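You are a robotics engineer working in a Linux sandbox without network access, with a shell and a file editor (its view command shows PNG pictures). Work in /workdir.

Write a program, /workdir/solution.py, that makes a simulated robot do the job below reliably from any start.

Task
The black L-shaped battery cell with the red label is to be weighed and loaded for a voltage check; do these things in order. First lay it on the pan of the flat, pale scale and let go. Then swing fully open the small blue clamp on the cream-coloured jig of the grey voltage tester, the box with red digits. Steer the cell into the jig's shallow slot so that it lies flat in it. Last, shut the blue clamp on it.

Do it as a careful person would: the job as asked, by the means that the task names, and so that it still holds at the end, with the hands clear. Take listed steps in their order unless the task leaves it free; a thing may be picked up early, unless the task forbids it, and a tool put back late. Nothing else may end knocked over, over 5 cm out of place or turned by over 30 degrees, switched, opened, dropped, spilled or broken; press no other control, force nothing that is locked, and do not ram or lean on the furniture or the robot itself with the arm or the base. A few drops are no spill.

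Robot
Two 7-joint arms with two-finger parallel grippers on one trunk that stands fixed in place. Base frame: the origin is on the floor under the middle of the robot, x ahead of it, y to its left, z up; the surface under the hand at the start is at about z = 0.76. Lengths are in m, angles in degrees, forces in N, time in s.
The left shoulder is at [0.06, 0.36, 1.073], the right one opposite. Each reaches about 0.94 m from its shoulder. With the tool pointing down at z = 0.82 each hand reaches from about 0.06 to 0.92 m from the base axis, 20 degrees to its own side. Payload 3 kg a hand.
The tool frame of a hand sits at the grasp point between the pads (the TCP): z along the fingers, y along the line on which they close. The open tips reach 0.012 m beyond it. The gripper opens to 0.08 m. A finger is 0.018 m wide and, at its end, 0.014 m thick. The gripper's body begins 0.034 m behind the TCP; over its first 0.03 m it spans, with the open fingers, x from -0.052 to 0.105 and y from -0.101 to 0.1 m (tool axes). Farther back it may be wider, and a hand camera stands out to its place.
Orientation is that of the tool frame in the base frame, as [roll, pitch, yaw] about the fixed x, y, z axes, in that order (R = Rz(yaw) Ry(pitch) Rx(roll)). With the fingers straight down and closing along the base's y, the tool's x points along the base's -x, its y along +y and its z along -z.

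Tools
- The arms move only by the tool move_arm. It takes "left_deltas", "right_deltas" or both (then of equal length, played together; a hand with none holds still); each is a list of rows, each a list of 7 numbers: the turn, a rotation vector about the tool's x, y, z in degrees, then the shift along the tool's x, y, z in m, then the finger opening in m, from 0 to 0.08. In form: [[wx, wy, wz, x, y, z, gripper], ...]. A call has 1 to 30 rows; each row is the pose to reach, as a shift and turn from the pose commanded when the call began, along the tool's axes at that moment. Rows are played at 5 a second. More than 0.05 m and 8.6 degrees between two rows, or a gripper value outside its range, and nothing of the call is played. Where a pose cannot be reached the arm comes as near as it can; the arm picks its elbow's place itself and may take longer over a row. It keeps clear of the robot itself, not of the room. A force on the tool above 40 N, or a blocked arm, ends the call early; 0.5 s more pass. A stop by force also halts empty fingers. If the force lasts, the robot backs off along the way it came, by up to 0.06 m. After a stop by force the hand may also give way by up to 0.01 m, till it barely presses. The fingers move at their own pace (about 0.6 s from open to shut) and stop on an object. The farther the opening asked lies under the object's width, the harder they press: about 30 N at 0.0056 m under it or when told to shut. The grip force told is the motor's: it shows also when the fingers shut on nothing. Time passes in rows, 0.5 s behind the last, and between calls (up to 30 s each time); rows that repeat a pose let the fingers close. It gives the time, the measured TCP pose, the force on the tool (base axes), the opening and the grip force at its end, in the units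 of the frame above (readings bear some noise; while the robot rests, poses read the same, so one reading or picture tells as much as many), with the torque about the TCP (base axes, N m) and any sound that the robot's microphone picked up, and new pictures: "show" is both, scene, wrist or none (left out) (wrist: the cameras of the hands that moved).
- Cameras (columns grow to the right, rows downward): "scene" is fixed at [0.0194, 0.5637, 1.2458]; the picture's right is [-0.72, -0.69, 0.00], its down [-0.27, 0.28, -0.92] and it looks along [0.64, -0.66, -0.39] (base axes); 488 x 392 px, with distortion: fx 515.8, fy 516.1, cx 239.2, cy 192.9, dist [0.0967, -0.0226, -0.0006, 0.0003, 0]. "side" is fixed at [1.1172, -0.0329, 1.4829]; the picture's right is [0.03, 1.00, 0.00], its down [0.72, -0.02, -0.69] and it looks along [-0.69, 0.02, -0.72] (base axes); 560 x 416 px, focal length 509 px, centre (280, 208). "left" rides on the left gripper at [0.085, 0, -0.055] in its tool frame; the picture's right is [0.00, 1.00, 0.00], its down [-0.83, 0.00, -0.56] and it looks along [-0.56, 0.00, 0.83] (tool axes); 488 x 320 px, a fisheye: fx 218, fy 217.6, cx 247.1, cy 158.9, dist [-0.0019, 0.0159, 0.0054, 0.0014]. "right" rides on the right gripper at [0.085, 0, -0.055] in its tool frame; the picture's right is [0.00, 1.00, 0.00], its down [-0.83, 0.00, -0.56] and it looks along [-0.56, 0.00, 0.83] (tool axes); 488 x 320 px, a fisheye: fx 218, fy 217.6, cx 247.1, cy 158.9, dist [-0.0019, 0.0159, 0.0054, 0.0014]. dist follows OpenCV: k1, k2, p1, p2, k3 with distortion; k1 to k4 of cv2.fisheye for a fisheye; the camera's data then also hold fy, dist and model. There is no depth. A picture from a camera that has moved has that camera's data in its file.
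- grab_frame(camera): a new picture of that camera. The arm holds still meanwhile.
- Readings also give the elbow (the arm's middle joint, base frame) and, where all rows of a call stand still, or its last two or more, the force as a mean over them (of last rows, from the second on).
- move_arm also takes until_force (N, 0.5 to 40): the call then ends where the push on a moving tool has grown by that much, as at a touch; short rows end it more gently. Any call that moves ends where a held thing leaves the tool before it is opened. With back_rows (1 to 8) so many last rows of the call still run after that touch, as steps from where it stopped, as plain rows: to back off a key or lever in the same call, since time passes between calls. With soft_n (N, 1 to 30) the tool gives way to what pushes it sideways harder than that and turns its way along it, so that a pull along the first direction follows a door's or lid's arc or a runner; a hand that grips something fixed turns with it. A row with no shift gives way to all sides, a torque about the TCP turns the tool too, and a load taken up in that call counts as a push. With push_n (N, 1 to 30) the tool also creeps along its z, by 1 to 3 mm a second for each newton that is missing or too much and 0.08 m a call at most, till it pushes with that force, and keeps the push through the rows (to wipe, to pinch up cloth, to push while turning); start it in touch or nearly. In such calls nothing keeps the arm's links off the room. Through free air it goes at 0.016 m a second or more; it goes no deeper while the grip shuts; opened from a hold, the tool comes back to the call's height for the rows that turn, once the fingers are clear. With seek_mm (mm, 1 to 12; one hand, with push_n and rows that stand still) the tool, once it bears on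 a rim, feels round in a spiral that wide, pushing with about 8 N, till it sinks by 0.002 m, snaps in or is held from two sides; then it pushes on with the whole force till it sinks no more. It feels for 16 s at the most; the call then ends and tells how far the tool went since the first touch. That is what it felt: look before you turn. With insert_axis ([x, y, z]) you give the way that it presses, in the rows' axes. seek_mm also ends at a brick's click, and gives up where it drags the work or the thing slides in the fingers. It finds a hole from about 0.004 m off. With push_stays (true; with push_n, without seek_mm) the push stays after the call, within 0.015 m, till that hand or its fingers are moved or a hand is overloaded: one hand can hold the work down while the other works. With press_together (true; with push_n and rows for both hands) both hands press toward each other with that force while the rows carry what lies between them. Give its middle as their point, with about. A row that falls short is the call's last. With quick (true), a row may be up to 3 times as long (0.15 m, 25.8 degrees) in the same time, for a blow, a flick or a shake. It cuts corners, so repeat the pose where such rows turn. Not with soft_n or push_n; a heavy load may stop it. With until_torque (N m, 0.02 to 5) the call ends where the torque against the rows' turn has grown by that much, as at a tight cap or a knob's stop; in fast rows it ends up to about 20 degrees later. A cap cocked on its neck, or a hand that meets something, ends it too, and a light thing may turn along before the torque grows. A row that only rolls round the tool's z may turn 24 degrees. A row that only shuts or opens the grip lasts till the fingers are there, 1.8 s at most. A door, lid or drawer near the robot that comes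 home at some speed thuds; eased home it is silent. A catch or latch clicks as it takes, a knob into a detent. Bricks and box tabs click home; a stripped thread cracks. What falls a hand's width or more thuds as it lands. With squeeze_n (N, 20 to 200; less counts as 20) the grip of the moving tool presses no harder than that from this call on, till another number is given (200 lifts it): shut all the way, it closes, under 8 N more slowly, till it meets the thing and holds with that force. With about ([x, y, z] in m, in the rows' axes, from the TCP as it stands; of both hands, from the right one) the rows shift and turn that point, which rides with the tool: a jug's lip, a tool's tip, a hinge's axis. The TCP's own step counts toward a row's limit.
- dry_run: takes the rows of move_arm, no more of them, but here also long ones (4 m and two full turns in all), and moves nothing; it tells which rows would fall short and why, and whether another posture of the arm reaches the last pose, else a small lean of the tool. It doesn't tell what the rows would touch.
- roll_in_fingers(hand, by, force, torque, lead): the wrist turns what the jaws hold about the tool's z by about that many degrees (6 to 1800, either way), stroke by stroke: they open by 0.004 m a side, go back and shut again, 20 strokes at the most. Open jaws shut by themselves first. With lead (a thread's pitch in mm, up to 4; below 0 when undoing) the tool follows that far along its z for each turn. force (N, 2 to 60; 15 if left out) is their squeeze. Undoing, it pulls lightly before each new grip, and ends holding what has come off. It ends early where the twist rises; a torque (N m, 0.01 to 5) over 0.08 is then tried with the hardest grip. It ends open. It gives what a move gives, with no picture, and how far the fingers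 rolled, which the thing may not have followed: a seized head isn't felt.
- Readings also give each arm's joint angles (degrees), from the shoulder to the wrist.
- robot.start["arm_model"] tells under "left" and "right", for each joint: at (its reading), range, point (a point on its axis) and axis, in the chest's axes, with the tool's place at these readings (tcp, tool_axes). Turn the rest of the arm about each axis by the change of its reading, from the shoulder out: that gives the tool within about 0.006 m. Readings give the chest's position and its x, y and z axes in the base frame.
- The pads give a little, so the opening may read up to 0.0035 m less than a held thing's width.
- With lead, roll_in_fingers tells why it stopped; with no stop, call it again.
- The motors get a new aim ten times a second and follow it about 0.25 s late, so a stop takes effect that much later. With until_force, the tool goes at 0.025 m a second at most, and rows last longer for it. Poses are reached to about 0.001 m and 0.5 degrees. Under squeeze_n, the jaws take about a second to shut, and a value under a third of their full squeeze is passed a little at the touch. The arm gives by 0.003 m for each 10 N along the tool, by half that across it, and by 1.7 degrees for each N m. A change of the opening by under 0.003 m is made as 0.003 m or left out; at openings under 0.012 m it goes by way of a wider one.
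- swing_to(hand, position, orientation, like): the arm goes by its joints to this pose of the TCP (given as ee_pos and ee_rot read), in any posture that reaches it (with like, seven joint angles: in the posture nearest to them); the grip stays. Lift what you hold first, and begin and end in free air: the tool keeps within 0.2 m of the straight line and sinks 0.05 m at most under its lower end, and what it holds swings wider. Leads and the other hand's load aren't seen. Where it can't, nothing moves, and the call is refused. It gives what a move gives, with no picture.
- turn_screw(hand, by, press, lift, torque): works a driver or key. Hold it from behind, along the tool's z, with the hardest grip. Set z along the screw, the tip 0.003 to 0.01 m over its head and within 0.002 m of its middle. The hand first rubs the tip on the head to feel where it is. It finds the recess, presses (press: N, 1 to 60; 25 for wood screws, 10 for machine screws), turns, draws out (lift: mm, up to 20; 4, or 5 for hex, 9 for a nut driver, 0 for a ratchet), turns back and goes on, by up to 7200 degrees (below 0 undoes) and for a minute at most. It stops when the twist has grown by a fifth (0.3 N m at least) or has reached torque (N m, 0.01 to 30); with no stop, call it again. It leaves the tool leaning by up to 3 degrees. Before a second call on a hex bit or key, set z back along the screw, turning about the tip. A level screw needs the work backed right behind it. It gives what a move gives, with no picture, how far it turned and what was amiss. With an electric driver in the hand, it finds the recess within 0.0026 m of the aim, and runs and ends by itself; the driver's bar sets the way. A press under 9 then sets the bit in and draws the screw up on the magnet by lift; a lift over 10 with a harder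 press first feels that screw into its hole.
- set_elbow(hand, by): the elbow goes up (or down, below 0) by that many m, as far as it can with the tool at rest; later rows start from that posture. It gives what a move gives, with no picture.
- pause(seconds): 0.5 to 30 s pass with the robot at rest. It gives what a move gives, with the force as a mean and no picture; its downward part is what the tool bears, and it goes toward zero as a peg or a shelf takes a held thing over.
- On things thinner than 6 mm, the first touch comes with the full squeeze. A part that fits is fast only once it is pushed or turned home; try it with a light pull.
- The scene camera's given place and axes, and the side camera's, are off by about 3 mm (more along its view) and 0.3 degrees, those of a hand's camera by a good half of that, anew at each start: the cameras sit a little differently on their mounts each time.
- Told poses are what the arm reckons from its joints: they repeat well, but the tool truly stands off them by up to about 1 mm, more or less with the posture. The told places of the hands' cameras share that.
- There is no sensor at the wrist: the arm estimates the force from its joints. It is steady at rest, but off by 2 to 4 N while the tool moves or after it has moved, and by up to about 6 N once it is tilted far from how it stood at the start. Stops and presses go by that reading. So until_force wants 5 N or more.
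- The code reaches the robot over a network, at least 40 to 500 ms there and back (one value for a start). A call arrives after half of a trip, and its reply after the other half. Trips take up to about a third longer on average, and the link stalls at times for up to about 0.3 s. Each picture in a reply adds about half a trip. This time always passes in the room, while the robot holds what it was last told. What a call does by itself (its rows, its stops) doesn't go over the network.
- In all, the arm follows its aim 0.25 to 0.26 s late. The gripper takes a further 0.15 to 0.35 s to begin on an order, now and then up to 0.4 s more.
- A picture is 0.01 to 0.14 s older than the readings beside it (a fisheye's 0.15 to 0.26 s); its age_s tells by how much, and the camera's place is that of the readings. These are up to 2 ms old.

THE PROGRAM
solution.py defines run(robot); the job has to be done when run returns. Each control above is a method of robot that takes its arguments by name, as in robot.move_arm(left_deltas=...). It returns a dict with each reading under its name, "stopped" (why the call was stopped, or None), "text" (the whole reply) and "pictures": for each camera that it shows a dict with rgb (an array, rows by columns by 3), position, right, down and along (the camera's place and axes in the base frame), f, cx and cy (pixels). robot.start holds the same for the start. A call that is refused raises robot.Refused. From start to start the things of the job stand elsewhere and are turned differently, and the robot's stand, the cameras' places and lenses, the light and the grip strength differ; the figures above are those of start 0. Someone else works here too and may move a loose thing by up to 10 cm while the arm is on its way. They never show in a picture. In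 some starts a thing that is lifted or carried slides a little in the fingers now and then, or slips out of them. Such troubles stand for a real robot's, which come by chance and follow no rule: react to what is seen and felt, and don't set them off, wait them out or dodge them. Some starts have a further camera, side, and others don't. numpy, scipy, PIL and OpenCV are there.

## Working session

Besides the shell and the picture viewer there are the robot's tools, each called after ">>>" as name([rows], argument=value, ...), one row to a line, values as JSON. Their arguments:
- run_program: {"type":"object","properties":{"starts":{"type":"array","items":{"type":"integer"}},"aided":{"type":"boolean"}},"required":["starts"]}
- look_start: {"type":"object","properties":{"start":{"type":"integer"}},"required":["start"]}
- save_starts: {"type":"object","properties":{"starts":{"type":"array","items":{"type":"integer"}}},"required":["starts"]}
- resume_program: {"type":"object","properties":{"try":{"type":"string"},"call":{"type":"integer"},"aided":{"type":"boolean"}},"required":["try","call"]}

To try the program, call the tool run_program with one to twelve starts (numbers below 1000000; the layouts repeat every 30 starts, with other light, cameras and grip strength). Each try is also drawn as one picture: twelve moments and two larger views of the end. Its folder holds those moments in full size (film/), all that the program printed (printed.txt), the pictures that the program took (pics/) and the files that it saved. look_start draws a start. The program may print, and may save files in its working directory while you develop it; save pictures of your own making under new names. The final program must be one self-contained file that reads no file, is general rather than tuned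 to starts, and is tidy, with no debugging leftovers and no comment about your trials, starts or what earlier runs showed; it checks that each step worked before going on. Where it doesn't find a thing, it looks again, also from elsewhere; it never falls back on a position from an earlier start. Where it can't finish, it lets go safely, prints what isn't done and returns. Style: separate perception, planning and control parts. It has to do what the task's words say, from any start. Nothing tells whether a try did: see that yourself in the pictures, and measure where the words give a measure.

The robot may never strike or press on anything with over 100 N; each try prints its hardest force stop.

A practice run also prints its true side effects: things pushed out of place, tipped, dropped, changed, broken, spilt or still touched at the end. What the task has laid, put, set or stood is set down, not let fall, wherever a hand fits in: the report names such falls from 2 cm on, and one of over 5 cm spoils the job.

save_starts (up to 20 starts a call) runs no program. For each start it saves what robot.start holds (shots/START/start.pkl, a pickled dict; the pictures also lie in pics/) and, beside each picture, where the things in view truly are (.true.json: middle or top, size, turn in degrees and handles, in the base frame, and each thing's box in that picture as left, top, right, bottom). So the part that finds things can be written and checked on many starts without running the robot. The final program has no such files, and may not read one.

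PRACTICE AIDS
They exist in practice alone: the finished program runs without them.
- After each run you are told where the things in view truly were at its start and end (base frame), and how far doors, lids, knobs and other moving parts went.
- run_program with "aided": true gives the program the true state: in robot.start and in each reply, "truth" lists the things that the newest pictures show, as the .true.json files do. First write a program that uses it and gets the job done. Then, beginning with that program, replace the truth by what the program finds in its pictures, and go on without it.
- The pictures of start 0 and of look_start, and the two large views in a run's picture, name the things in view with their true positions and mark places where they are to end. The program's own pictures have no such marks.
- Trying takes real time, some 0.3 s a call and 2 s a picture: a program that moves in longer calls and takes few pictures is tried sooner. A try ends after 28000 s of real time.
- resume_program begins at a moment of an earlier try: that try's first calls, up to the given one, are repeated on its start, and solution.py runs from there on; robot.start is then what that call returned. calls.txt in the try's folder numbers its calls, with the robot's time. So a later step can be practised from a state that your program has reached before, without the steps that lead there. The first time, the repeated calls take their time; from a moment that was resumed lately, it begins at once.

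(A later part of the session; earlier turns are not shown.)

>>> run_program(starts=[149,179,37,38,39,40,41,42,43,44])

```text
start 149: the program ran to its end; ended at 271 s after 131 calls; force stops 0; side effects: none; picture: runs/022_start149/film.png
truly, at the start (base frame, m): red-flagged battery cell middle [0.321, 0.251, 0.762], turned -155.0 degrees; small steel-top scale pan top [0.668, 0.275, 0.778], turned -90.0 degrees; blue tester clamp middle [0.648, -0.111, 0.796], turned to -0.0 degrees (shut 0.0, open 62.0); tester jig top [0.6, -0.08, 0.778], turned -90.0 degrees; gauge zero key middle [0.57, 0.1, 0.921], slid to -0.0 (shut 0.0, open 0.002); small steel-top scale tare button middle [0.564, 0.22, 0.779], slid to -0.0 (shut 0.0, open 0.002); small steel-top scale middle [0.65, 0.275, 0.769], turned -90.0 degrees; orange gauge lifter middle [0.588, 0.125, 0.828], slid to -0.0 (shut 0.0, open 0.02); thickness gauge middle [0.625, 0.1, 0.855], turned -90.0 degrees; red air valve middle [0.894, -0.13, 0.953], turned to 0.0 degrees (shut 0.0, open 90.0); cell tray middle [0.705, 0.525, 0.766], turned -90.0 degrees; battery cell middle [0.474, -0.473, 0.862], turned -89.0 degrees; cell tabs middle [0.512, -0.503, 0.863], turned to 17.4 degrees (shut 0.0, open 20.0); cell tabs middle [0.309, 0.204, 0.762], turned to -0.0 degrees (shut 0.0, open 20.0); recheck bin middle [0.9, 0.3, 0.79], turned -90.0 degrees; cell tabs middle [0.413, -0.505, 0.863], turned to 17.4 degrees (shut 0.0, open 20.0)
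truly, at the end (base frame, m): red-flagged battery cell middle [0.6, -0.08, 0.78], turned -90.0 degrees; small steel-top scale pan top [0.668, 0.275, 0.778], turned -90.0 degrees; blue tester clamp middle [0.648, -0.111, 0.796], turned to 0.8 degrees (shut 0.0, open 62.0); tester jig top [0.6, -0.08, 0.778], turned -90.0 degrees; cell tabs middle [0.317, -0.631, 0.863], turned to 12.7 degrees (shut 0.0, open 20.0); battery cell middle [0.279, -0.601, 0.862], turned -89.0 degrees; cell tray middle [0.376, -0.537, 0.861], turned -89.0 degrees; cell tray middle [0.376, -0.537, 0.852], turned -89.0 degrees; battery cell middle [0.477, -0.597, 0.862], turned -89.0 degrees; cell tabs middle [0.314, -0.507, 0.863], turned to 17.4 degrees (shut 0.0, open 20.0); cell tabs middle [0.413, -0.505, 0.863], turned to 17.4 degrees (shut 0.0, open 20.0); cell tray middle [0.376, -0.537, 0.842], turned -89.0 degrees; battery cell middle [0.375, -0.475, 0.862], turned -88.0 degrees; cell tray middle [0.376, -0.537, 0.833], turned -89.0 degrees; battery cell middle [0.276, -0.478, 0.862], turned -89.0 degrees; cell tray middle [0.376, -0.537, 0.823], turned -89.0 degrees
truly, parts that move: blue tester clamp turns from 0 (shut) to 62 (open) degrees: -0 at the start, -0 to 62 on the way, 0.8 at the end; gauge zero key slides from 0 (shut) to 2 (open) mm: -0 at the start, -0 to -0 on the way, -0 at the end; small steel-top scale tare button slides from 0 (shut) to 2 (open) mm: -0 at the start, -0 to -0 on the way, -0 at the end; orange gauge lifter slides from 0 (shut) to 20 (open) mm: -0 at the start, -0 to -0 on the way, -0 at the end; red air valve turns from 0 (shut) to 90 (open) degrees: 0 at the start, 0 to 0 on the way, 0 at the end; cell tabs turns from 0 (shut) to 20 (open)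 degrees: 17.4 at the start, 17.4 to 17.4 on the way, 17.4 at the end; cell tabs turns from 0 (shut) to 20 (open) degrees: -0 at the start, -0 to -0 on the way, -0 at the end; cell tabs turns from 0 (shut) to 20 (open) degrees: 17.4 at the start, 17.4 to 17.4 on the way, 17.4 at the end
Done: find the cell, the scale and the jig
Done: lay the cell on the scale
Done: open the clamp
Done: lay the cell in the slot
Done: shut the clamp on the cell

start 179: the program ran to its end; ended at 289 s after 141 calls; force stops 0; side effects: none; picture: runs/022_start179/film.png
truly, at the start (base frame, m): red-flagged battery cell middle [0.321, 0.251, 0.762], turned -155.0 degrees; small steel-top scale pan top [0.668, 0.275, 0.778], turned -90.0 degrees; blue tester clamp middle [0.648, -0.111, 0.796], turned to -0.0 degrees (shut 0.0, open 62.0); tester jig top [0.6, -0.08, 0.778], turned -90.0 degrees; gauge zero key middle [0.57, 0.1, 0.921], slid to -0.0 (shut 0.0, open 0.002); tester power switch middle [0.687, -0.028, 0.801], turned to 22.0 degrees (shut -22.0, open 22.0); orange gauge lifter middle [0.588, 0.125, 0.828], slid to -0.0 (shut 0.0, open 0.02); battery cell middle [0.474, -0.473, 0.862], turned -89.0 degrees; small steel-top scale tare button middle [0.564, 0.22, 0.779], slid to -0.0 (shut 0.0, open 0.002); cell tabs middle [0.512, -0.503, 0.863], turned to 17.4 degrees (shut 0.0, open 20.0); small steel-top scale middle [0.65, 0.275, 0.769], turned -90.0 degrees; battery cell middle [0.375, -0.475, 0.862], turned -88.0 degrees; thickness gauge middle [0.625, 0.1, 0.855], turned -90.0 degrees; cell tabs middle [0.413, -0.505, 0.863], turned to 17.4 degrees (shut 0.0, open 20.0); battery cell middle [0.616, -0.465, 0.767], turned -88.0 degrees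; red air valve middle [0.894, -0.13, 0.953], turned to 0.0 degrees (shut 0.0, open 90.0)
truly, at the end (base frame, m): red-flagged battery cell middle [0.6, -0.08, 0.78], turned -90.0 degrees; small steel-top scale pan top [0.668, 0.275, 0.778], turned -90.0 degrees; blue tester clamp middle [0.648, -0.111, 0.796], turned to 0.8 degrees (shut 0.0, open 62.0); tester jig top [0.6, -0.08, 0.778], turned -90.0 degrees; cell tabs middle [0.317, -0.631, 0.863], turned to 12.7 degrees (shut 0.0, open 20.0); battery cell middle [0.279, -0.601, 0.862], turned -89.0 degrees; cell tray middle [0.376, -0.537, 0.861], turned -89.0 degrees; battery cell middle [0.477, -0.597, 0.862], turned -89.0 degrees; cell tray middle [0.376, -0.537, 0.852], turned -89.0 degrees; cell tabs middle [0.314, -0.507, 0.863], turned to 17.4 degrees (shut 0.0, open 20.0); cell tabs middle [0.413, -0.505, 0.863], turned to 17.4 degrees (shut 0.0, open 20.0); cell tray middle [0.376, -0.537, 0.842], turned -89.0 degrees; battery cell middle [0.375, -0.475, 0.862], turned -88.0 degrees; cell tray middle [0.376, -0.537, 0.833], turned -89.0 degrees; cell tabs middle [0.515, -0.627, 0.863], turned to 16.5 degrees (shut 0.0, open 20.0); battery cell middle [0.276, -0.478, 0.862], turned -89.0 degrees
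truly, parts that move: blue tester clamp turns from 0 (shut) to 62 (open) degrees: -0 at the start, -0 to 62 on the way, 0.8 at the end; gauge zero key slides from 0 (shut) to 2 (open) mm: -0 at the start, -0 to -0 on the way, -0 at the end; tester power switch turns from -22 (shut) to 22 (open) degrees: 22 at the start, 22 to 22 on the way, 22 at the end; orange gauge lifter slides from 0 (shut) to 20 (open) mm: -0 at the start, -0 to -0 on the way, -0 at the end; small steel-top scale tare button slides from 0 (shut) to 2 (open) mm: -0 at the start, -0 to -0 on the way, -0 at the end; cell tabs turns from 0 (shut) to 20 (open) degrees: 17.4 at the start, 17.4 to 17.4 on the way, 17.4 at the end; cell tabs turns from 0 (shut) to 20 (open) degrees: 17.4 at the start, 17.4 to 17.4 on the way, 17.4 at the end; red air valve turns from 0 (shut) to 90 (open) degrees: 0 at the start, 0 to 0 on the way, 0 at the end
Done: find the cell, the scale and the jig
Done: lay the cell on the scale
Done: open the clamp
Done: lay the cell in the slot
Done: shut the clamp on the cell

start 37: the program ran to its end; ended at 287 s after 130 calls; force stops 0; side effects: none; picture: runs/022_start37/film.png
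truly, at the start (base frame, m): red-flagged battery cell middle [0.411, 0.039, 0.762], turned 57.0 degrees; small steel-top scale pan top [0.768, 0.275, 0.778], turned -90.0 degrees; blue tester clamp middle [0.748, -0.111, 0.796], turned to -0.0 degrees (shut 0.0, open 62.0); tester jig top [0.7, -0.08, 0.778], turned -90.0 degrees; gauge zero key middle [0.67, 0.1, 0.921], slid to -0.0 (shut 0.0, open 0.002); orange gauge lifter middle [0.688, 0.125, 0.828], slid to -0.0 (shut 0.0, open 0.02); battery cell middle [0.574, -0.473, 0.862], turned -89.0 degrees; cell tabs middle [0.612, -0.503, 0.863], turned to 17.4 degrees (shut 0.0, open 20.0); small steel-top scale tare button middle [0.664, 0.22, 0.779], slid to -0.0 (shut 0.0, open 0.002); thickness gauge middle [0.725, 0.1, 0.855], turned -90.0 degrees; cell tabs middle [0.513, -0.505, 0.863], turned to 17.4 degrees (shut 0.0, open 20.0); battery cell middle [0.475, -0.475, 0.862], turned -88.0 degrees; small steel-top scale middle [0.75, 0.275, 0.769], turned -90.0 degrees; cell tray middle [0.476, -0.537, 0.861], turned -89.0 degrees; cell tray middle [0.476, -0.537, 0.852], turned -89.0 degrees; cell tray middle [0.476, -0.537, 0.842], turned -89.0 degrees
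truly, at the end (base frame, m): red-flagged battery cell middle [0.699, -0.08, 0.78], turned -90.0 degrees; small steel-top scale pan top [0.768, 0.275, 0.778], turned -90.0 degrees; blue tester clamp middle [0.748, -0.111, 0.796], turned to 0.8 degrees (shut 0.0, open 62.0); tester jig top [0.7, -0.08, 0.778], turned -90.0 degrees; battery cell middle [0.379, -0.601, 0.862], turned -89.0 degrees; cell tabs middle [0.417, -0.631, 0.863], turned to 12.7 degrees (shut 0.0, open 20.0); cell tabs middle [0.414, -0.507, 0.863], turned to 17.4 degrees (shut 0.0, open 20.0); battery cell middle [0.376, -0.478, 0.862], turned -89.0 degrees; cell tray middle [0.476, -0.537, 0.861], turned -89.0 degrees; cell tray middle [0.476, -0.537, 0.852], turned -89.0 degrees; battery cell middle [0.475, -0.475, 0.862], turned -88.0 degrees; cell tray middle [0.476, -0.537, 0.842], turned -89.0 degrees; cell tabs middle [0.513, -0.505, 0.863], turned to 17.4 degrees (shut 0.0, open 20.0); cell tray middle [0.476, -0.537, 0.833], turned -89.0 degrees; battery cell middle [0.477, -0.803, 0.877], turned -91.0 degrees; cell tray middle [0.476, -0.537, 0.823], turned -89.0 degrees
truly, parts that move: blue tester clamp turns from 0 (shut) to 62 (open) degrees: -0 at the start, -0 to 62 on the way, 0.8 at the end; gauge zero key slides from 0 (shut) to 2 (open) mm: -0 at the start, -0 to -0 on the way, -0 at the end; orange gauge lifter slides from 0 (shut) to 20 (open) mm: -0 at the start, -0 to -0 on the way, -0 at the end; cell tabs turns from 0 (shut) to 20 (open) degrees: 17.4 at the start, 17.4 to 17.4 on the way, 17.4 at the end; small steel-top scale tare button slides from 0 (shut) to 2 (open) mm: -0 at the start, -0 to -0 on the way, -0 at the end; cell tabs turns from 0 (shut) to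 20 (open) degrees: 17.4 at the start, 17.4 to 17.4 on the way, 17.4 at the end; cell tabs turns from 0 (shut) to 20 (open) degrees: 17.4 at the start, 17.4 to 17.4 on the way, 17.4 at the end; cell tabs turns from 0 (shut) to 20 (open) degrees: 12.7 at the start, 12.7 to 12.7 on the way, 12.7 at the end
Done: find the cell, the scale and the jig
Done: lay the cell on the scale
Done: open the clamp
Done: lay the cell in the slot
Done: shut the clamp on the cell

start 38: the program ran to its end; ended at 203 s after 122 calls; force stops 0; side effects: none; picture: runs/022_start38/film.png
truly, at the start (base frame, m): red-flagged battery cell middle [0.416, -0.191, 0.762], turned -80.0 degrees; small steel-top scale pan top [0.718, 0.175, 0.778], turned -90.0 degrees; blue tester clamp middle [0.698, -0.211, 0.796], turned to -0.0 degrees (shut 0.0, open 62.0); tester jig top [0.65, -0.18, 0.778], turned -90.0 degrees; gauge zero key middle [0.619, 0.0, 0.921], slid to -0.0 (shut 0.0, open 0.002); orange gauge lifter middle [0.638, 0.025, 0.828], slid to -0.0 (shut 0.0, open 0.02); small steel-top scale tare button middle [0.614, 0.12, 0.779], slid to -0.0 (shut 0.0, open 0.002); small steel-top scale middle [0.7, 0.175, 0.769], turned -90.0 degrees; thickness gauge middle [0.675, 0.0, 0.855], turned -90.0 degrees; cell tabs middle [0.458, -0.215, 0.762], turned to -0.0 degrees (shut 0.0, open 20.0); battery cell middle [0.524, -0.573, 0.862], turned -89.0 degrees; battery cell middle [0.425, -0.575, 0.862], turned -88.0 degrees; cell tabs middle [0.463, -0.605, 0.863], turned to 17.4 degrees (shut 0.0, open 20.0); cell tabs middle [0.562, -0.603, 0.863], turned to 17.4 degrees (shut 0.0, open 20.0); cell tabs middle [0.364, -0.607, 0.863], turned to 17.4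 degrees (shut 0.0, open 20.0); battery cell middle [0.327, -0.577, 0.862], turned -88.0 degrees
truly, at the end (base frame, m): red-flagged battery cell middle [0.775, 0.179, 0.78], turned -90.0 degrees; small steel-top scale pan top [0.718, 0.175, 0.778], turned -90.0 degrees; blue tester clamp middle [0.714, -0.211, 0.816], turned to 61.9 degrees (shut 0.0, open 62.0); tester jig top [0.65, -0.18, 0.778], turned -90.0 degrees; cell tabs middle [0.364, -0.607, 0.863], turned to 17.4 degrees (shut 0.0, open 20.0); battery cell middle [0.327, -0.577, 0.862], turned -88.0 degrees; battery cell middle [0.425, -0.575, 0.862], turned -88.0 degrees; cell tray middle [0.426, -0.637, 0.861], turned -89.0 degrees; battery cell middle [0.33, -0.701, 0.862], turned -89.0 degrees; cell tray middle [0.426, -0.637, 0.852], turned -89.0 degrees; cell tabs middle [0.463, -0.605, 0.863], turned to 17.4 degrees (shut 0.0, open 20.0); cell tabs middle [0.368, -0.731, 0.863], turned to 12.7 degrees (shut 0.0, open 20.0); cell tray middle [0.426, -0.637, 0.842], turned -89.0 degrees; cell tray middle [0.426, -0.637, 0.833], turned -89.0 degrees; cell tray middle [0.426, -0.637, 0.823], turned -89.0 degrees; battery cell middle [0.524, -0.573, 0.862], turned -89.0 degrees
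truly, parts that move: blue tester clamp turns from 0 (shut) to 62 (open) degrees: -0 at the start, -0 to 62 on the way, 61.9 at the end; gauge zero key slides from 0 (shut) to 2 (open) mm: -0 at the start, -0 to -0 on the way, -0 at the end; orange gauge lifter slides from 0 (shut) to 20 (open) mm: -0 at the start, -0 to -0 on the way, -0 at the end; small steel-top scale tare button slides from 0 (shut) to 2 (open) mm: -0 at the start, -0 to -0 on the way, -0 at the end; cell tabs turns from 0 (shut) to 20 (open) degrees: -0 at the start, -0 to -0 on the way, -0 at the end; cell tabs turns from 0 (shut) to 20 (open) degrees: 17.4 at the start, 17.4 to 17.4 on the way, 17.4 at the end; cell tabs turns from 0 (shut) to 20 (open) degrees: 17.4 at the start, 17.4 to 17.4 on the way, 17.4 at the end; cell tabs turns from 0 (shut) to 20 (open) degrees: 17.4 at the start, 17.4 to 17.4 on the way, 17.4 at the end
Done: find the cell, the scale and the jig
Done: lay the cell on the scale
Done: open the clamp
Stopped: could not get hold of the cell. Not done: lay the cell in the slot; shut the clamp on the cell

start 39: the program ran to its end; ended at 226 s after 111 calls; force stops 0; side effects: none; picture: runs/022_start39/film.png
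truly, at the start (base frame, m): red-flagged battery cell middle [0.516, -0.132, 0.762], turned -169.0 degrees; small steel-top scale pan top [0.718, 0.225, 0.778], turned -90.0 degrees; blue tester clamp middle [0.698, -0.161, 0.796], turned to -0.0 degrees (shut 0.0, open 62.0); tester jig top [0.65, -0.13, 0.778], turned -90.0 degrees; gauge zero key middle [0.62, 0.05, 0.921], slid to -0.0 (shut 0.0, open 0.002); orange gauge lifter middle [0.638, 0.075, 0.828], slid to -0.0 (shut 0.0, open 0.02); battery cell middle [0.524, -0.523, 0.862], turned -89.0 degrees; cell tabs middle [0.562, -0.553, 0.863], turned to 17.4 degrees (shut 0.0, open 20.0); small steel-top scale tare button middle [0.614, 0.17, 0.779], slid to -0.0 (shut 0.0, open 0.002); thickness gauge middle [0.675, 0.05, 0.855], turned -90.0 degrees; cell tabs middle [0.463, -0.555, 0.863], turned to 17.4 degrees (shut 0.0, open 20.0); battery cell middle [0.425, -0.525, 0.862], turned -88.0 degrees; small steel-top scale middle [0.7, 0.225, 0.769], turned -90.0 degrees; cell tabs middle [0.493, -0.175, 0.762], turned to -0.0 degrees (shut 0.0, open 20.0); battery cell middle [0.666, -0.515, 0.767], turned -88.0 degrees; cell tray middle [0.426, -0.587, 0.861], turned -89.0 degrees
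truly, at the end (base frame, m): red-flagged battery cell middle [0.65, -0.13, 0.78], turned -90.0 degrees; small steel-top scale pan top [0.718, 0.225, 0.778], turned -90.0 degrees; blue tester clamp middle [0.698, -0.161, 0.796], turned to 0.8 degrees (shut 0.0, open 62.0); tester jig top [0.65, -0.13, 0.778], turned -90.0 degrees; battery cell middle [0.329, -0.651, 0.862], turned -89.0 degrees; cell tabs middle [0.364, -0.557, 0.863], turned to 17.4 degrees (shut 0.0, open 20.0); cell tabs middle [0.367, -0.681, 0.863], turned to 12.7 degrees (shut 0.0, open 20.0); cell tray middle [0.426, -0.587, 0.861], turned -89.0 degrees; battery cell middle [0.326, -0.528, 0.862], turned -89.0 degrees; cell tray middle [0.426, -0.587, 0.852], turned -89.0 degrees; battery cell middle [0.425, -0.525, 0.862], turned -88.0 degrees; cell tabs middle [0.463, -0.555, 0.863], turned to 17.4 degrees (shut 0.0, open 20.0); cell tray middle [0.426, -0.587, 0.842], turned -89.0 degrees; cell tray middle [0.426, -0.587, 0.833], turned -89.0 degrees; cell tray middle [0.426, -0.587, 0.823], turned -89.0 degrees; battery cell middle [0.527, -0.647, 0.862], turned -89.0 degrees
truly, parts that move: blue tester clamp turns from 0 (shut) to 62 (open) degrees: -0 at the start, -0 to 62 on the way, 0.8 at the end; gauge zero key slides from 0 (shut) to 2 (open) mm: -0 at the start, -0 to -0 on the way, -0 at the end; orange gauge lifter slides from 0 (shut) to 20 (open) mm: -0 at the start, -0 to -0 on the way, -0 at the end; cell tabs turns from 0 (shut) to 20 (open) degrees: 17.4 at the start, 17.4 to 17.4 on the way, 17.4 at the end; small steel-top scale tare button slides from 0 (shut) to 2 (open) mm: -0 at the start, -0 to -0 on the way, -0 at the end; cell tabs turns from 0 (shut) to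 20 (open) degrees: 17.4 at the start, 17.4 to 17.4 on the way, 17.4 at the end; cell tabs turns from 0 (shut) to 20 (open) degrees: -0 at the start, -0 to -0 on the way, -0 at the end; cell tabs turns from 0 (shut) to 20 (open) degrees: -0 at the start, -0 to -0 on the way, -0 at the end
Done: find the cell, the scale and the jig
Done: lay the cell on the scale
Done: open the clamp
Done: lay the cell in the slot
Done: shut the clamp on the cell

start 40: the program ran to its end; ended at 348 s after 159 calls; force stops 0; side effects: none; picture: runs/022_start40/film.png
truly, at the start (base frame, m): red-flagged battery cell middle [0.409, -0.094, 0.762], turned -7.0 degrees; small steel-top scale pan top [0.718, 0.275, 0.778], turned -90.0 degrees; blue tester clamp middle [0.698, -0.111, 0.796], turned to -0.0 degrees (shut 0.0, open 62.0); tester jig top [0.65, -0.08, 0.778], turned -90.0 degrees; gauge zero key middle [0.619, 0.1, 0.921], slid to -0.0 (shut 0.0, open 0.002); orange gauge lifter middle [0.638, 0.125, 0.828], slid to -0.0 (shut 0.0, open 0.02); small steel-top scale tare button middle [0.614, 0.22, 0.779], slid to -0.0 (shut 0.0, open 0.002); battery cell middle [0.524, -0.473, 0.862], turned -89.0 degrees; thickness gauge middle [0.675, 0.1, 0.855], turned -90.0 degrees; cell tabs middle [0.562, -0.503, 0.863], turned to 17.4 degrees (shut 0.0, open 20.0); cell tabs middle [0.463, -0.505, 0.863], turned to 17.4 degrees (shut 0.0, open 20.0); battery cell middle [0.425, -0.475, 0.862], turned -88.0 degrees; small steel-top scale middle [0.7, 0.275, 0.769], turned -90.0 degrees; cell tray middle [0.426, -0.537, 0.861], turned -89.0 degrees; cell tray middle [0.426, -0.537, 0.852], turned -89.0 degrees; cell tray middle [0.426, -0.537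, 0.842], turned -89.0 degrees
truly, at the end (base frame, m): red-flagged battery cell middle [0.65, -0.08, 0.78], turned -90.0 degrees; small steel-top scale pan top [0.718, 0.275, 0.778], turned -90.0 degrees; blue tester clamp middle [0.698, -0.111, 0.796], turned to 0.8 degrees (shut 0.0, open 62.0); tester jig top [0.65, -0.08, 0.778], turned -90.0 degrees; cell tabs middle [0.368, -0.631, 0.863], turned to 12.7 degrees (shut 0.0, open 20.0); battery cell middle [0.33, -0.601, 0.862], turned -89.0 degrees; cell tabs middle [0.364, -0.507, 0.863], turned to 17.4 degrees (shut 0.0, open 20.0); cell tray middle [0.426, -0.537, 0.861], turned -89.0 degrees; cell tray middle [0.426, -0.537, 0.852], turned -89.0 degrees; battery cell middle [0.327, -0.477, 0.862], turned -88.0 degrees; cell tray middle [0.426, -0.537, 0.842], turned -89.0 degrees; battery cell middle [0.425, -0.475, 0.862], turned -88.0 degrees; cell tabs middle [0.463, -0.505, 0.863], turned to 17.4 degrees (shut 0.0, open 20.0); battery cell middle [0.527, -0.597, 0.862], turned -89.0 degrees; cell tray middle [0.426, -0.537, 0.833], turned -89.0 degrees; cell tray middle [0.426, -0.537, 0.823], turned -89.0 degrees
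truly, parts that move: blue tester clamp turns from 0 (shut) to 62 (open) degrees: -0 at the start, -0 to 62 on the way, 0.8 at the end; gauge zero key slides from 0 (shut) to 2 (open) mm: -0 at the start, -0 to -0 on the way, -0 at the end; orange gauge lifter slides from 0 (shut) to 20 (open) mm: -0 at the start, -0 to -0 on the way, -0 at the end; small steel-top scale tare button slides from 0 (shut) to 2 (open) mm: -0 at the start, -0 to -0 on the way, -0 at the end; cell tabs turns from 0 (shut) to 20 (open) degrees: 17.4 at the start, 17.4 to 17.4 on the way, 17.4 at the end; cell tabs turns from 0 (shut) to 20 (open) degrees: 17.4 at the start, 17.4 to 17.4 on the way, 17.4 at the end; cell tabs turns from 0 (shut) to 20 (open) degrees: 17.4 at the start, 17.4 to 17.4 on the way, 17.4 at the end; cell tabs turns from 0 (shut) to 20 (open) degrees: -0 at the start, -0 to -0 on the way, -0 at the end
Done: find the cell, the scale and the jig
Done: lay the cell on the scale
Done: open the clamp
Done: lay the cell in the slot
Done: shut the clamp on the cell

start 41: the program ran to its end; ended at 227 s after 99 calls; force stops 0; side effects: none; picture: runs/022_start41/film.png
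truly, at the start (base frame, m): red-flagged battery cell middle [0.435, 0.275, 0.762], turned 69.0 degrees; small steel-top scale pan top [0.718, 0.225, 0.778], turned -90.0 degrees; blue tester clamp middle [0.698, -0.161, 0.796], turned to -0.0 degrees (shut 0.0, open 62.0); tester jig top [0.65, -0.13, 0.778], turned -90.0 degrees; gauge zero key middle [0.619, 0.05, 0.921], slid to -0.0 (shut 0.0, open 0.002); tester power switch middle [0.737, -0.078, 0.801], turned to 22.0 degrees (shut -22.0, open 22.0); small steel-top scale tare button middle [0.614, 0.17, 0.779], slid to -0.0 (shut 0.0, open 0.002); orange gauge lifter middle [0.638, 0.075, 0.828], slid to -0.0 (shut 0.0, open 0.02); small steel-top scale middle [0.7, 0.225, 0.769], turned -90.0 degrees; red air valve middle [0.944, -0.18, 0.953], turned to 0.0 degrees (shut 0.0, open 90.0); thickness gauge middle [0.675, 0.05, 0.855], turned -90.0 degrees; battery cell middle [0.524, -0.523, 0.862], turned -89.0 degrees; cell tabs middle [0.562, -0.553, 0.863], turned to 17.4 degrees (shut 0.0, open 20.0); cell tabs middle [0.411, 0.317, 0.762], turned to -0.0 degrees (shut 0.0, open 20.0); cell tray middle [0.755, 0.475, 0.766], turned -90.0 degrees; cell tabs middle [0.463, -0.555, 0.863], turned to 17.4 degrees (shut 0.0, open 20.0)
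truly, at the end (base frame, m): red-flagged battery cell middle [0.651, -0.13, 0.78], turned -89.0 degrees; small steel-top scale pan top [0.718, 0.225, 0.778], turned -90.0 degrees; blue tester clamp middle [0.698, -0.161, 0.796], turned to 0.8 degrees (shut 0.0, open 62.0); tester jig top [0.65, -0.13, 0.778], turned -90.0 degrees; battery cell middle [0.33, -0.651, 0.862], turned -89.0 degrees; cell tabs middle [0.364, -0.557, 0.863], turned to 17.4 degrees (shut 0.0, open 20.0); cell tabs middle [0.368, -0.681, 0.863], turned to 12.7 degrees (shut 0.0, open 20.0); cell tray middle [0.426, -0.587, 0.861], turned -89.0 degrees; battery cell middle [0.327, -0.527, 0.862], turned -88.0 degrees; cell tray middle [0.426, -0.587, 0.852], turned -89.0 degrees; battery cell middle [0.425, -0.525, 0.862], turned -88.0 degrees; cell tabs middle [0.463, -0.555, 0.863], turned to 17.4 degrees (shut 0.0, open 20.0); cell tray middle [0.426, -0.587, 0.842], turned -89.0 degrees; cell tray middle [0.426, -0.587, 0.833], turned -89.0 degrees; cell tray middle [0.426, -0.587, 0.823], turned -89.0 degrees; battery cell middle [0.527, -0.647, 0.862], turned -89.0 degrees
truly, parts that move: blue tester clamp turns from 0 (shut) to 62 (open) degrees: -0 at the start, -0 to 62 on the way, 0.8 at the end; gauge zero key slides from 0 (shut) to 2 (open) mm: -0 at the start, -0 to -0 on the way, -0 at the end; tester power switch turns from -22 (shut) to 22 (open) degrees: 22 at the start, 22 to 22 on the way, 22 at the end; small steel-top scale tare button slides from 0 (shut) to 2 (open) mm: -0 at the start, -0 to -0 on the way, -0 at the end; orange gauge lifter slides from 0 (shut) to 20 (open) mm: -0 at the start, -0 to -0 on the way, -0 at the end; red air valve turns from 0 (shut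) to 90 (open) degrees: 0 at the start, 0 to 0 on the way, 0 at the end; cell tabs turns from 0 (shut) to 20 (open) degrees: 17.4 at the start, 17.4 to 17.4 on the way, 17.4 at the end; cell tabs turns from 0 (shut) to 20 (open) degrees: -0 at the start, -0 to -0 on the way, -0 at the end
Done: find the cell, the scale and the jig
Done: lay the cell on the scale
Done: open the clamp
Done: lay the cell in the slot
Done: shut the clamp on the cell

start 42: the program ran to its end; ended at 245 s after 110 calls; force stops 0; side effects: none; picture: runs/022_start42/film.png
truly, at the start (base frame, m): red-flagged battery cell middle [0.379, 0.162, 0.762], turned 55.0 degrees; small steel-top scale pan top [0.718, 0.225, 0.778], turned -90.0 degrees; blue tester clamp middle [0.698, -0.161, 0.796], turned to -0.0 degrees (shut 0.0, open 62.0); tester jig top [0.65, -0.13, 0.778], turned -90.0 degrees; gauge zero key middle [0.619, 0.05, 0.921], slid to -0.0 (shut 0.0, open 0.002); small steel-top scale tare button middle [0.614, 0.17, 0.779], slid to -0.0 (shut 0.0, open 0.002); orange gauge lifter middle [0.638, 0.075, 0.828], slid to -0.0 (shut 0.0, open 0.02); small steel-top scale middle [0.7, 0.225, 0.769], turned -90.0 degrees; thickness gauge middle [0.675, 0.05, 0.855], turned -90.0 degrees; cell tabs middle [0.366, 0.209, 0.762], turned to -0.0 degrees (shut 0.0, open 20.0); battery cell middle [0.524, -0.523, 0.862], turned -89.0 degrees; battery cell middle [0.425, -0.525, 0.862], turned -88.0 degrees; cell tabs middle [0.463, -0.555, 0.863], turned to 17.4 degrees (shut 0.0, open 20.0); cell tabs middle [0.562, -0.553, 0.863], turned to 17.4 degrees (shut 0.0, open 20.0); cell tray middle [0.755, 0.475, 0.766], turned -90.0 degrees; battery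 cell middle [0.327, -0.527, 0.862], turned -88.0 degrees
truly, at the end (base frame, m): red-flagged battery cell middle [0.65, -0.13, 0.78], turned -89.0 degrees; small steel-top scale pan top [0.718, 0.225, 0.778], turned -90.0 degrees; blue tester clamp middle [0.698, -0.161, 0.796], turned to 0.8 degrees (shut 0.0, open 62.0); tester jig top [0.65, -0.13, 0.778], turned -90.0 degrees; battery cell middle [0.33, -0.651, 0.862], turned -89.0 degrees; cell tabs middle [0.368, -0.681, 0.863], turned to 12.7 degrees (shut 0.0, open 20.0); cell tabs middle [0.364, -0.557, 0.863], turned to 17.4 degrees (shut 0.0, open 20.0); cell tray middle [0.426, -0.587, 0.861], turned -89.0 degrees; battery cell middle [0.327, -0.527, 0.862], turned -88.0 degrees; cell tray middle [0.426, -0.587, 0.852], turned -89.0 degrees; battery cell middle [0.425, -0.525, 0.862], turned -88.0 degrees; cell tabs middle [0.463, -0.555, 0.863], turned to 17.4 degrees (shut 0.0, open 20.0); cell tray middle [0.426, -0.587, 0.842], turned -89.0 degrees; cell tray middle [0.426, -0.587, 0.833], turned -89.0 degrees; cell tray middle [0.426, -0.587, 0.823], turned -89.0 degrees; battery cell middle [0.527, -0.647, 0.862], turned -89.0 degrees
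truly, parts that move: blue tester clamp turns from 0 (shut) to 62 (open) degrees: -0 at the start, -0 to 62 on the way, 0.8 at the end; gauge zero key slides from 0 (shut) to 2 (open) mm: -0 at the start, -0 to -0 on the way, -0 at the end; small steel-top scale tare button slides from 0 (shut) to 2 (open) mm: -0 at the start, -0 to -0 on the way, -0 at the end; orange gauge lifter slides from 0 (shut) to 20 (open) mm: -0 at the start, -0 to -0 on the way, -0 at the end; cell tabs turns from 0 (shut) to 20 (open) degrees: -0 at the start, -0 to -0 on the way, -0 at the end; cell tabs turns from 0 (shut) to 20 (open) degrees: 17.4 at the start, 17.4 to 17.4 on the way, 17.4 at the end; cell tabs turns from 0 (shut) to 20 (open) degrees: 17.4 at the start, 17.4 to 17.4 on the way, 17.4 at the end; cell tabs turns from 0 (shut) to 20 (open) degrees: 17.4 at the start, 17.4 to 17.4 on the way, 17.4 at the end
Done: find the cell, the scale and the jig
Done: lay the cell on the scale
Done: open the clamp
Done: lay the cell in the slot
Done: shut the clamp on the cell

start 43: the program ran to its end; ended at 221 s after 107 calls; force stops 0; side effects: none; picture: runs/022_start43/film.png
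truly, at the start (base frame, m): red-flagged battery cell middle [0.431, 0.212, 0.762], turned -134.0 degrees; small steel-top scale pan top [0.718, 0.175, 0.778], turned -90.0 degrees; blue tester clamp middle [0.698, -0.211, 0.796], turned to -0.0 degrees (shut 0.0, open 62.0); tester jig top [0.65, -0.18, 0.778], turned -90.0 degrees; gauge zero key middle [0.619, 0.0, 0.921], slid to -0.0 (shut 0.0, open 0.002); orange gauge lifter middle [0.638, 0.025, 0.828], slid to -0.0 (shut 0.0, open 0.02); battery cell middle [0.524, -0.573, 0.862], turned -89.0 degrees; small steel-top scale tare button middle [0.614, 0.12, 0.779], slid to -0.0 (shut 0.0, open 0.002); tester power switch middle [0.737, -0.128, 0.801], turned to 22.0 degrees (shut -22.0, open 22.0); cell tabs middle [0.562, -0.603, 0.863], turned to 17.4 degrees (shut 0.0, open 20.0); small steel-top scale middle [0.7, 0.175, 0.769], turned -90.0 degrees; thickness gauge middle [0.675, 0.0, 0.855], turned -90.0 degrees; cell tabs middle [0.463, -0.605, 0.863], turned to 17.4 degrees (shut 0.0, open 20.0); battery cell middle [0.425, -0.575, 0.862], turned -88.0 degrees; battery cell middle [0.666, -0.565, 0.767], turned -88.0 degrees; red air valve middle [0.944, -0.23, 0.953], turned to 0.0 degrees (shut 0.0, open 90.0)
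truly, at the end (base frame, m): red-flagged battery cell middle [0.65, -0.18, 0.78], turned -90.0 degrees; small steel-top scale pan top [0.718, 0.175, 0.778], turned -90.0 degrees; blue tester clamp middle [0.698, -0.211, 0.796], turned to 0.8 degrees (shut 0.0, open 62.0); tester jig top [0.65, -0.18, 0.778], turned -90.0 degrees; cell tabs middle [0.364, -0.607, 0.863], turned to 17.4 degrees (shut 0.0, open 20.0); battery cell middle [0.326, -0.578, 0.862], turned -89.0 degrees; battery cell middle [0.425, -0.575, 0.862], turned -88.0 degrees; cell tray middle [0.426, -0.637, 0.861], turned -89.0 degrees; battery cell middle [0.329, -0.701, 0.862], turned -89.0 degrees; cell tray middle [0.426, -0.637, 0.852], turned -89.0 degrees; cell tabs middle [0.463, -0.605, 0.863], turned to 17.4 degrees (shut 0.0, open 20.0); cell tabs middle [0.367, -0.731, 0.863], turned to 12.7 degrees (shut 0.0, open 20.0); cell tray middle [0.426, -0.637, 0.842], turned -89.0 degrees; cell tray middle [0.426, -0.637, 0.833], turned -89.0 degrees; cell tray middle [0.426, -0.637, 0.823], turned -89.0 degrees; battery cell middle [0.524, -0.573, 0.862], turned -89.0 degrees
truly, parts that move: blue tester clamp turns from 0 (shut) to 62 (open) degrees: -0 at the start, -0 to 62 on the way, 0.8 at the end; gauge zero key slides from 0 (shut) to 2 (open) mm: -0 at the start, -0 to -0 on the way, -0 at the end; orange gauge lifter slides from 0 (shut) to 20 (open) mm: -0 at the start, -0 to -0 on the way, -0 at the end; small steel-top scale tare button slides from 0 (shut) to 2 (open) mm: -0 at the start, -0 to -0 on the way, -0 at the end; tester power switch turns from -22 (shut) to 22 (open) degrees: 22 at the start, 22 to 22 on the way, 22 at the end; cell tabs turns from 0 (shut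) to 20 (open) degrees: 17.4 at the start, 17.4 to 17.4 on the way, 17.4 at the end; cell tabs turns from 0 (shut) to 20 (open) degrees: 17.4 at the start, 17.4 to 17.4 on the way, 17.4 at the end; red air valve turns from 0 (shut) to 90 (open) degrees: 0 at the start, 0 to 0 on the way, 0 at the end
Done: find the cell, the scale and the jig
Done: lay the cell on the scale
Done: open the clamp
Done: lay the cell in the slot
Done: shut the clamp on the cell

start 44: the program ran to its end; ended at 248 s after 126 calls; force stops 0; side effects: none; picture: runs/022_start44/film.png
truly, at the start (base frame, m): red-flagged battery cell middle [0.365, -0.113, 0.762], turned -119.0 degrees; small steel-top scale pan top [0.718, 0.275, 0.778], turned -90.0 degrees; blue tester clamp middle [0.698, -0.111, 0.796], turned to -0.0 degrees (shut 0.0, open 62.0); tester jig top [0.65, -0.08, 0.778], turned -90.0 degrees; gauge zero key middle [0.619, 0.1, 0.921], slid to -0.0 (shut 0.0, open 0.002); orange gauge lifter middle [0.638, 0.125, 0.828], slid to -0.0 (shut 0.0, open 0.02); small steel-top scale tare button middle [0.614, 0.22, 0.779], slid to -0.0 (shut 0.0, open 0.002); thickness gauge middle [0.675, 0.1, 0.855], turned -90.0 degrees; small steel-top scale middle [0.7, 0.275, 0.769], turned -90.0 degrees; cell tabs middle [0.383, -0.158, 0.762], turned to -0.0 degrees (shut 0.0, open 20.0); battery cell middle [0.524, -0.473, 0.862], turned -89.0 degrees; battery cell middle [0.425, -0.475, 0.862], turned -88.0 degrees; cell tabs middle [0.463, -0.505, 0.863], turned to 17.4 degrees (shut 0.0, open 20.0); cell tabs middle [0.562, -0.503, 0.863], turned to 17.4 degrees (shut 0.0, open 20.0); battery cell middle [0.327, -0.477, 0.862], turned -88.0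 degrees; cell tabs middle [0.364, -0.507, 0.863], turned to 17.4 degrees (shut 0.0, open 20.0)
truly, at the end (base frame, m): red-flagged battery cell middle [0.65, -0.08, 0.78], turned -90.0 degrees; small steel-top scale pan top [0.718, 0.275, 0.778], turned -90.0 degrees; blue tester clamp middle [0.698, -0.111, 0.796], turned to 0.8 degrees (shut 0.0, open 62.0); tester jig top [0.65, -0.08, 0.778], turned -90.0 degrees; cell tabs middle [0.368, -0.631, 0.863], turned to 12.7 degrees (shut 0.0, open 20.0); battery cell middle [0.33, -0.601, 0.862], turned -89.0 degrees; cell tabs middle [0.364, -0.507, 0.863], turned to 17.4 degrees (shut 0.0, open 20.0); cell tray middle [0.426, -0.537, 0.861], turned -89.0 degrees; cell tray middle [0.426, -0.537, 0.852], turned -89.0 degrees; battery cell middle [0.327, -0.477, 0.862], turned -88.0 degrees; cell tray middle [0.426, -0.537, 0.842], turned -89.0 degrees; battery cell middle [0.425, -0.475, 0.862], turned -88.0 degrees; cell tabs middle [0.463, -0.505, 0.863], turned to 17.4 degrees (shut 0.0, open 20.0); battery cell middle [0.527, -0.597, 0.862], turned -89.0 degrees; cell tray middle [0.426, -0.537, 0.833], turned -89.0 degrees; cell tray middle [0.426, -0.537, 0.823], turned -89.0 degrees
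truly, parts that move: blue tester clamp turns from 0 (shut) to 62 (open) degrees: -0 at the start, -0 to 62 on the way, 0.8 at the end; gauge zero key slides from 0 (shut) to 2 (open) mm: -0 at the start, -0 to -0 on the way, -0 at the end; orange gauge lifter slides from 0 (shut) to 20 (open) mm: -0 at the start, -0 to -0 on the way, -0 at the end; small steel-top scale tare button slides from 0 (shut) to 2 (open) mm: -0 at the start, -0 to -0 on the way, -0 at the end; cell tabs turns from 0 (shut) to 20 (open) degrees: -0 at the start, -0 to -0 on the way, -0 at the end; cell tabs turns from 0 (shut) to 20 (open) degrees: 17.4 at the start, 17.4 to 17.4 on the way, 17.4 at the end; cell tabs turns from 0 (shut) to 20 (open) degrees: 17.4 at the start, 17.4 to 17.4 on the way, 17.4 at the end; cell tabs turns from 0 (shut) to 20 (open) degrees: 17.4 at the start, 17.4 to 17.4 on the way, 17.4 at the end
Done: find the cell, the scale and the jig
Done: lay the cell on the scale
Done: open the clamp
Done: lay the cell in the slot
Done: shut the clamp on the cell
```

```bash
cd /workdir; python3 dev/summ.py runs/022_* | cut -c1-520; awk '/> try_loading/{f=1} f{print; n++} n>42{exit}' runs/022_start38/log.txt | cut -c1-230
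```

```text
022_start149 SURVEY swing swing swing gR0 swing swing pick+ aside low-1.0 g0 swing swing pick+ low0.69 pan+ cl-1.0 cl61.0 swing g0 pick+ line3 low0.72 slot+ swing cl61.0 <['heard: click']> cl-1.0 swing
022_start179 SURVEY swing swing swing gR0 swing swing pick+ aside low-0.4 g0 swing swing pick- g0 pick+ low0.64 pan+ cl-1.0 cl61.0 swing g0 pick+ line2 low0.74 slot+ swing cl62.0 <['heard: click']> cl-1.0 swing
022_start37 SURVEY swing swing swing g1 pick+ aside low-0.3 g0 swing pick+ low0.22 pan+ swing cl-1.0 cl62.0 swing g0 pick+ line2 low0.60 slot+ swing cl61.0 <['heard: click']> cl-1.0 swing
022_start38 SURVEY swing swing swing g0 pick+ low0.49 pan+ swing cl1.0 cl62.0 swing g0 pick- g0 <[' row 4 (row 4: the arm is stretched; short by 0.017 m and 2.0 degree> <[' row 1 (row 1: the arm is stretched; short by 0.027 m and 3.0 degree> <[' row 1 (row 1: the arm is stretched; short by 0.027 m and 3.0 degree> pick- g0 <[' row 1 (row 1: the arm is stretched; short by 0.027 m and 3.0 degree> <[' row 1 (row 1: the arm is stretched; short by 0.027 m and 3.0 degree> <[' row 1 (row 1: the arm is stretched; short by 0
022_start39 SURVEY swing swing swing g0 pick+ low0.70 pan+ swing cl1.0 cl62.0 swing g0 pick+ line3 low0.22 slot+ swing swing cl62.0 <['heard: click']> cl1.0 swing
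022_start40 SURVEY swing swing swing g0 pick+ low0.26 pan+ swing cl1.0 cl62.0 swing g0 pick+ SLIP giveback refind g0 swing pick+ SLIP giveback refind g0 pick+ SLIP giveback refind g0 pick+ line2 low0.84 slot+ swing swing cl62.0 <['heard: click']> cl0.0 swing
022_start41 SURVEY swing swing swing g0 pick+ low0.72 pan+ swing cl-1.0 cl62.0 swing g0 pick+ line2 low0.49 slot+ swing cl61.0 <['heard: click']> cl-2.0 swing
022_start42 SURVEY swing swing swing g0 pick+ low0.44 pan+ swing cl2.0 cl62.0 swing g0 pick+ line3 low0.74 slot+ swing cl62.0 <['heard: click']> cl1.0 swing
022_start43 SURVEY swing swing swing g0 swing pick+ low0.73 pan+ swing cl0.0 cl61.0 swing g0 pick+ line2 low0.64 slot+ swing swing cl61.0 <['heard: click']> cl-1.0 swing
022_start44 SURVEY swing swing swing g0 pick+ low0.70 pan+ swing cl0.0 cl62.0 swing g0 pick+ line8 low0.75 slot+ swing swing cl62.0 <['heard: click']> cl0.0 swing
> try_loading
> pick
< choose_grip [716.7 176.3 778.0 y-90.1 t0.0] -> 0
   #59 t134.4 l n5 g0.046  [704.7 185.8 869.4] [-179.9    0.    89.8] F [-1.7  1.2 -0.2] op 0.0461 0.1 q [  4  35  12 100 -10  46 -69]  
   #60 look left v11 [704.7 185.8 869.5 y-90.3 t0.1]
< track_lying_cell [716.7 176.3 778.0 y-90.1 t0.0] -> [716.6 176.1 777.9 y-90.2 t0.0] (0.6s)
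   #61 t137.3 l n3 g0.046  [704.2 185.5 815.8] [-180.     0.    89.7] F [-1.   0.8  1.2] op 0.0461 0.1 q [  5  41  11  99 -11  41 -68]  
   #62 look left v12 [704.1 185.6 815.8 y-90.3 t0.1]
< track_lying_cell [716.6 176.1 777.9 y-90.2 t0.0] -> [857.1 56.0 770.6 y-68.8 t11.4] (2.3s)
< pick -> False (2.9s)
> pick
< choose_grip [857.1 56.0 770.6 y-68.8 t11.4] -> 0
   #63 t142.6 l n6 g0.046  [ 703.2  185.1 1000. ] [179.9   0.   89.8] F [-0.6  1.5 -0.6] op 0.0461 0.1 q [  3  25  14  96  -7  60 -71]  
   #64 t144.6 l n6 g0.046  [ 804.8   97.5 1000.1] [-178.4    0.1  105.6] F [-0.6 -0.2 -0.6] op 0.0461 0.0 q [ 16  65  10  27  -8  90 -54]  [' row 4 (row 4: the arm is stretched; short by 0.017 m and 2.0 degrees)']
   #65 t145.5 l n3 g0.046  [804.4  97.7 999.7] [-178.4    0.   105.5] F [-0.4  0.4 -0.7] op 0.0461 0.2 q [ 16  63  10  30  -8  89 -54]  [' row 1 (row 1: the arm is stretched; short by 0.027 m and 3.0 degrees)']
   #66 t146.4 l n3 g0.046  [805.   96.3 999.7] [-178.5    0.1  105.5] F [-0.2  0.7 -1.3] op 0.0461 0.1 q [ 17  65   9  26  -8  90 -54]  [' row 1 (row 1: the arm is stretched; short by 0.027 m and 3.0 degrees)']
< pick -> False (0.0s)
> pick
< choose_grip [857.1 56.0 770.6 y-68.8 t11.4] -> 0
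   #67 t147.3 l n3 g0.046  [804.9  96.6 999.6] [-178.5    0.1  105.5] F [-0.2  0.6 -1.3] op 0.0461 0.1 q [ 17  65   9  26  -8  90 -54]  [' row 1 (row 1: the arm is stretched; short by 0.027 m and 3.0 degrees)']
   #68 t148.3 l n3 g0.046  [805.   96.6 998.8] [-178.4    0.1  106. ] F [ 0.6  0.4 -1.3] op 0.0461 0.1 q [ 17  65   9  26  -7  90 -53]  [' row 1 (row 1: the arm is stretched; short by 0.027 m and 3.0 degrees)']
   #69 t149.2 l n3 g0.046  [804.7  95.4 999. ] [-178.4    0.1  106. ] F [ 0.7  0.2 -1.2] op 0.0461 0.1 q [ 17  65   9  26  -8  90 -53]  [' row 1 (row 1: the arm is stretched; short by 0.027 m and 3.0 degrees)']
< pick -> False (0.0s)
> pick
< choose_grip [857.1 56.0 770.6 y-68.8 t11.4] -> 0
   #70 t150.1 l n3 g0.046  [804.7  95.4 998.9] [-178.4    0.1  106. ] F [ 0.7  0.2 -1.3] op 0.0461 0.1 q [ 17  65   9  26  -8  90 -53]  [' row 1 (row 1: the arm is stretched; short by 0.026 m and 3.0 degrees)']
   #71 t151.1 l n3 g0.046  [804.7  95.4 999. ] [-178.4    0.1  106. ] F [ 0.7  0.2 -1.3] op 0.0461 0.1 q [ 17  65   9  26  -8  90 -53]  [' row 1 (row 1: the arm is stretched; short by 0.026 m and 3.0 degrees)']
   #72 t152.0 l n3 g0.046  [804.1  94.  998.9] [-178.4    0.1  106. ] F [ 0.6  0.3 -1.2] op 0.0461 0.2 q [ 17  66   9  25  -8  91 -53]  [' row 1 (row 1: the arm is stretched; short by 0.026 m and 3.0 degrees)']
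< pick -> False (0.0s)
> pick
< choose_grip [857.1 56.0 770.6 y-68.8 t11.4] -> 0
   #73 t152.9 l n3 g0.046  [804.2  94.  998.8] [-178.4    0.1  106.5] F [ 0.5  0.5 -1. ] op 0.0461 0.0 q [ 17  66   9  25  -7  91 -52]  [' row 1 (row 1: the arm is stretched; short by 0.026 m and 3.0 degrees)']
   #74 t153.8 l n3 g0.046  [804.1  94.  997.8] [-178.4    0.1  106.5] F [-0.2  0.6 -0.8] op 0.0461 0.1 q [ 17  66   9  25  -7  91 -52]  [' row 1 (row 1: the arm is stretched; short by 0.026 m and 2.0 degrees)']
   #75 t154.7 l n3 g0.046  [804.1  94.  997.9] [-178.4    0.1  106.5] F [-0.2  0.6 -0.8] op 0.0461 0.0 q [ 17  66   9  25  -7  91 -52]  [' row 1 (row 1: the arm is stretched; short by 0.026 m and 2.0 degrees)']
< pick -> False (0.0s)
> pick
< choose_grip [857.1 56.0 770.6 y-68.8 t11.4] -> 0
   #76 t155.7 l n3 g0.046  [803.6  92.6 998. ] [-178.4    0.1  106.5] F [-0.4  0.4 -0.9] op 0.0461 0.2 q [ 17  66   9  25  -8  91 -52]  [' row 1 (row 1: the arm is stretched; short by 0.026 m and 2.0 degrees)']
   #77 t156.6 l n3 g0.046  [803.6  92.6 997.9] [-178.4    0.1  107. ] F [-0.4  0.4 -1. ] op 0.0461 0.0 q [ 17  66   9  25  -7  91 -52]  [' row 1 (row 1: the arm is stretched; short by 0.026 m and 2.0 degrees)']
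   #78 t157.5 l n3 g0.046  [803.6  92.6 998. ] [-178.4    0.1  107. ] F [-0.5  0.4 -0.9] op 0.0461 0.0 q [ 17  66   9  25  -7  91 -52]  [' row 1 (row 1: the arm is stretched; short by 0.026 m and 2.0 degrees)']
< pick -> False (0.0s)
> pick
< choose_grip [857.1 56.0 770.6 y-68.8 t11.4] -> 0
```

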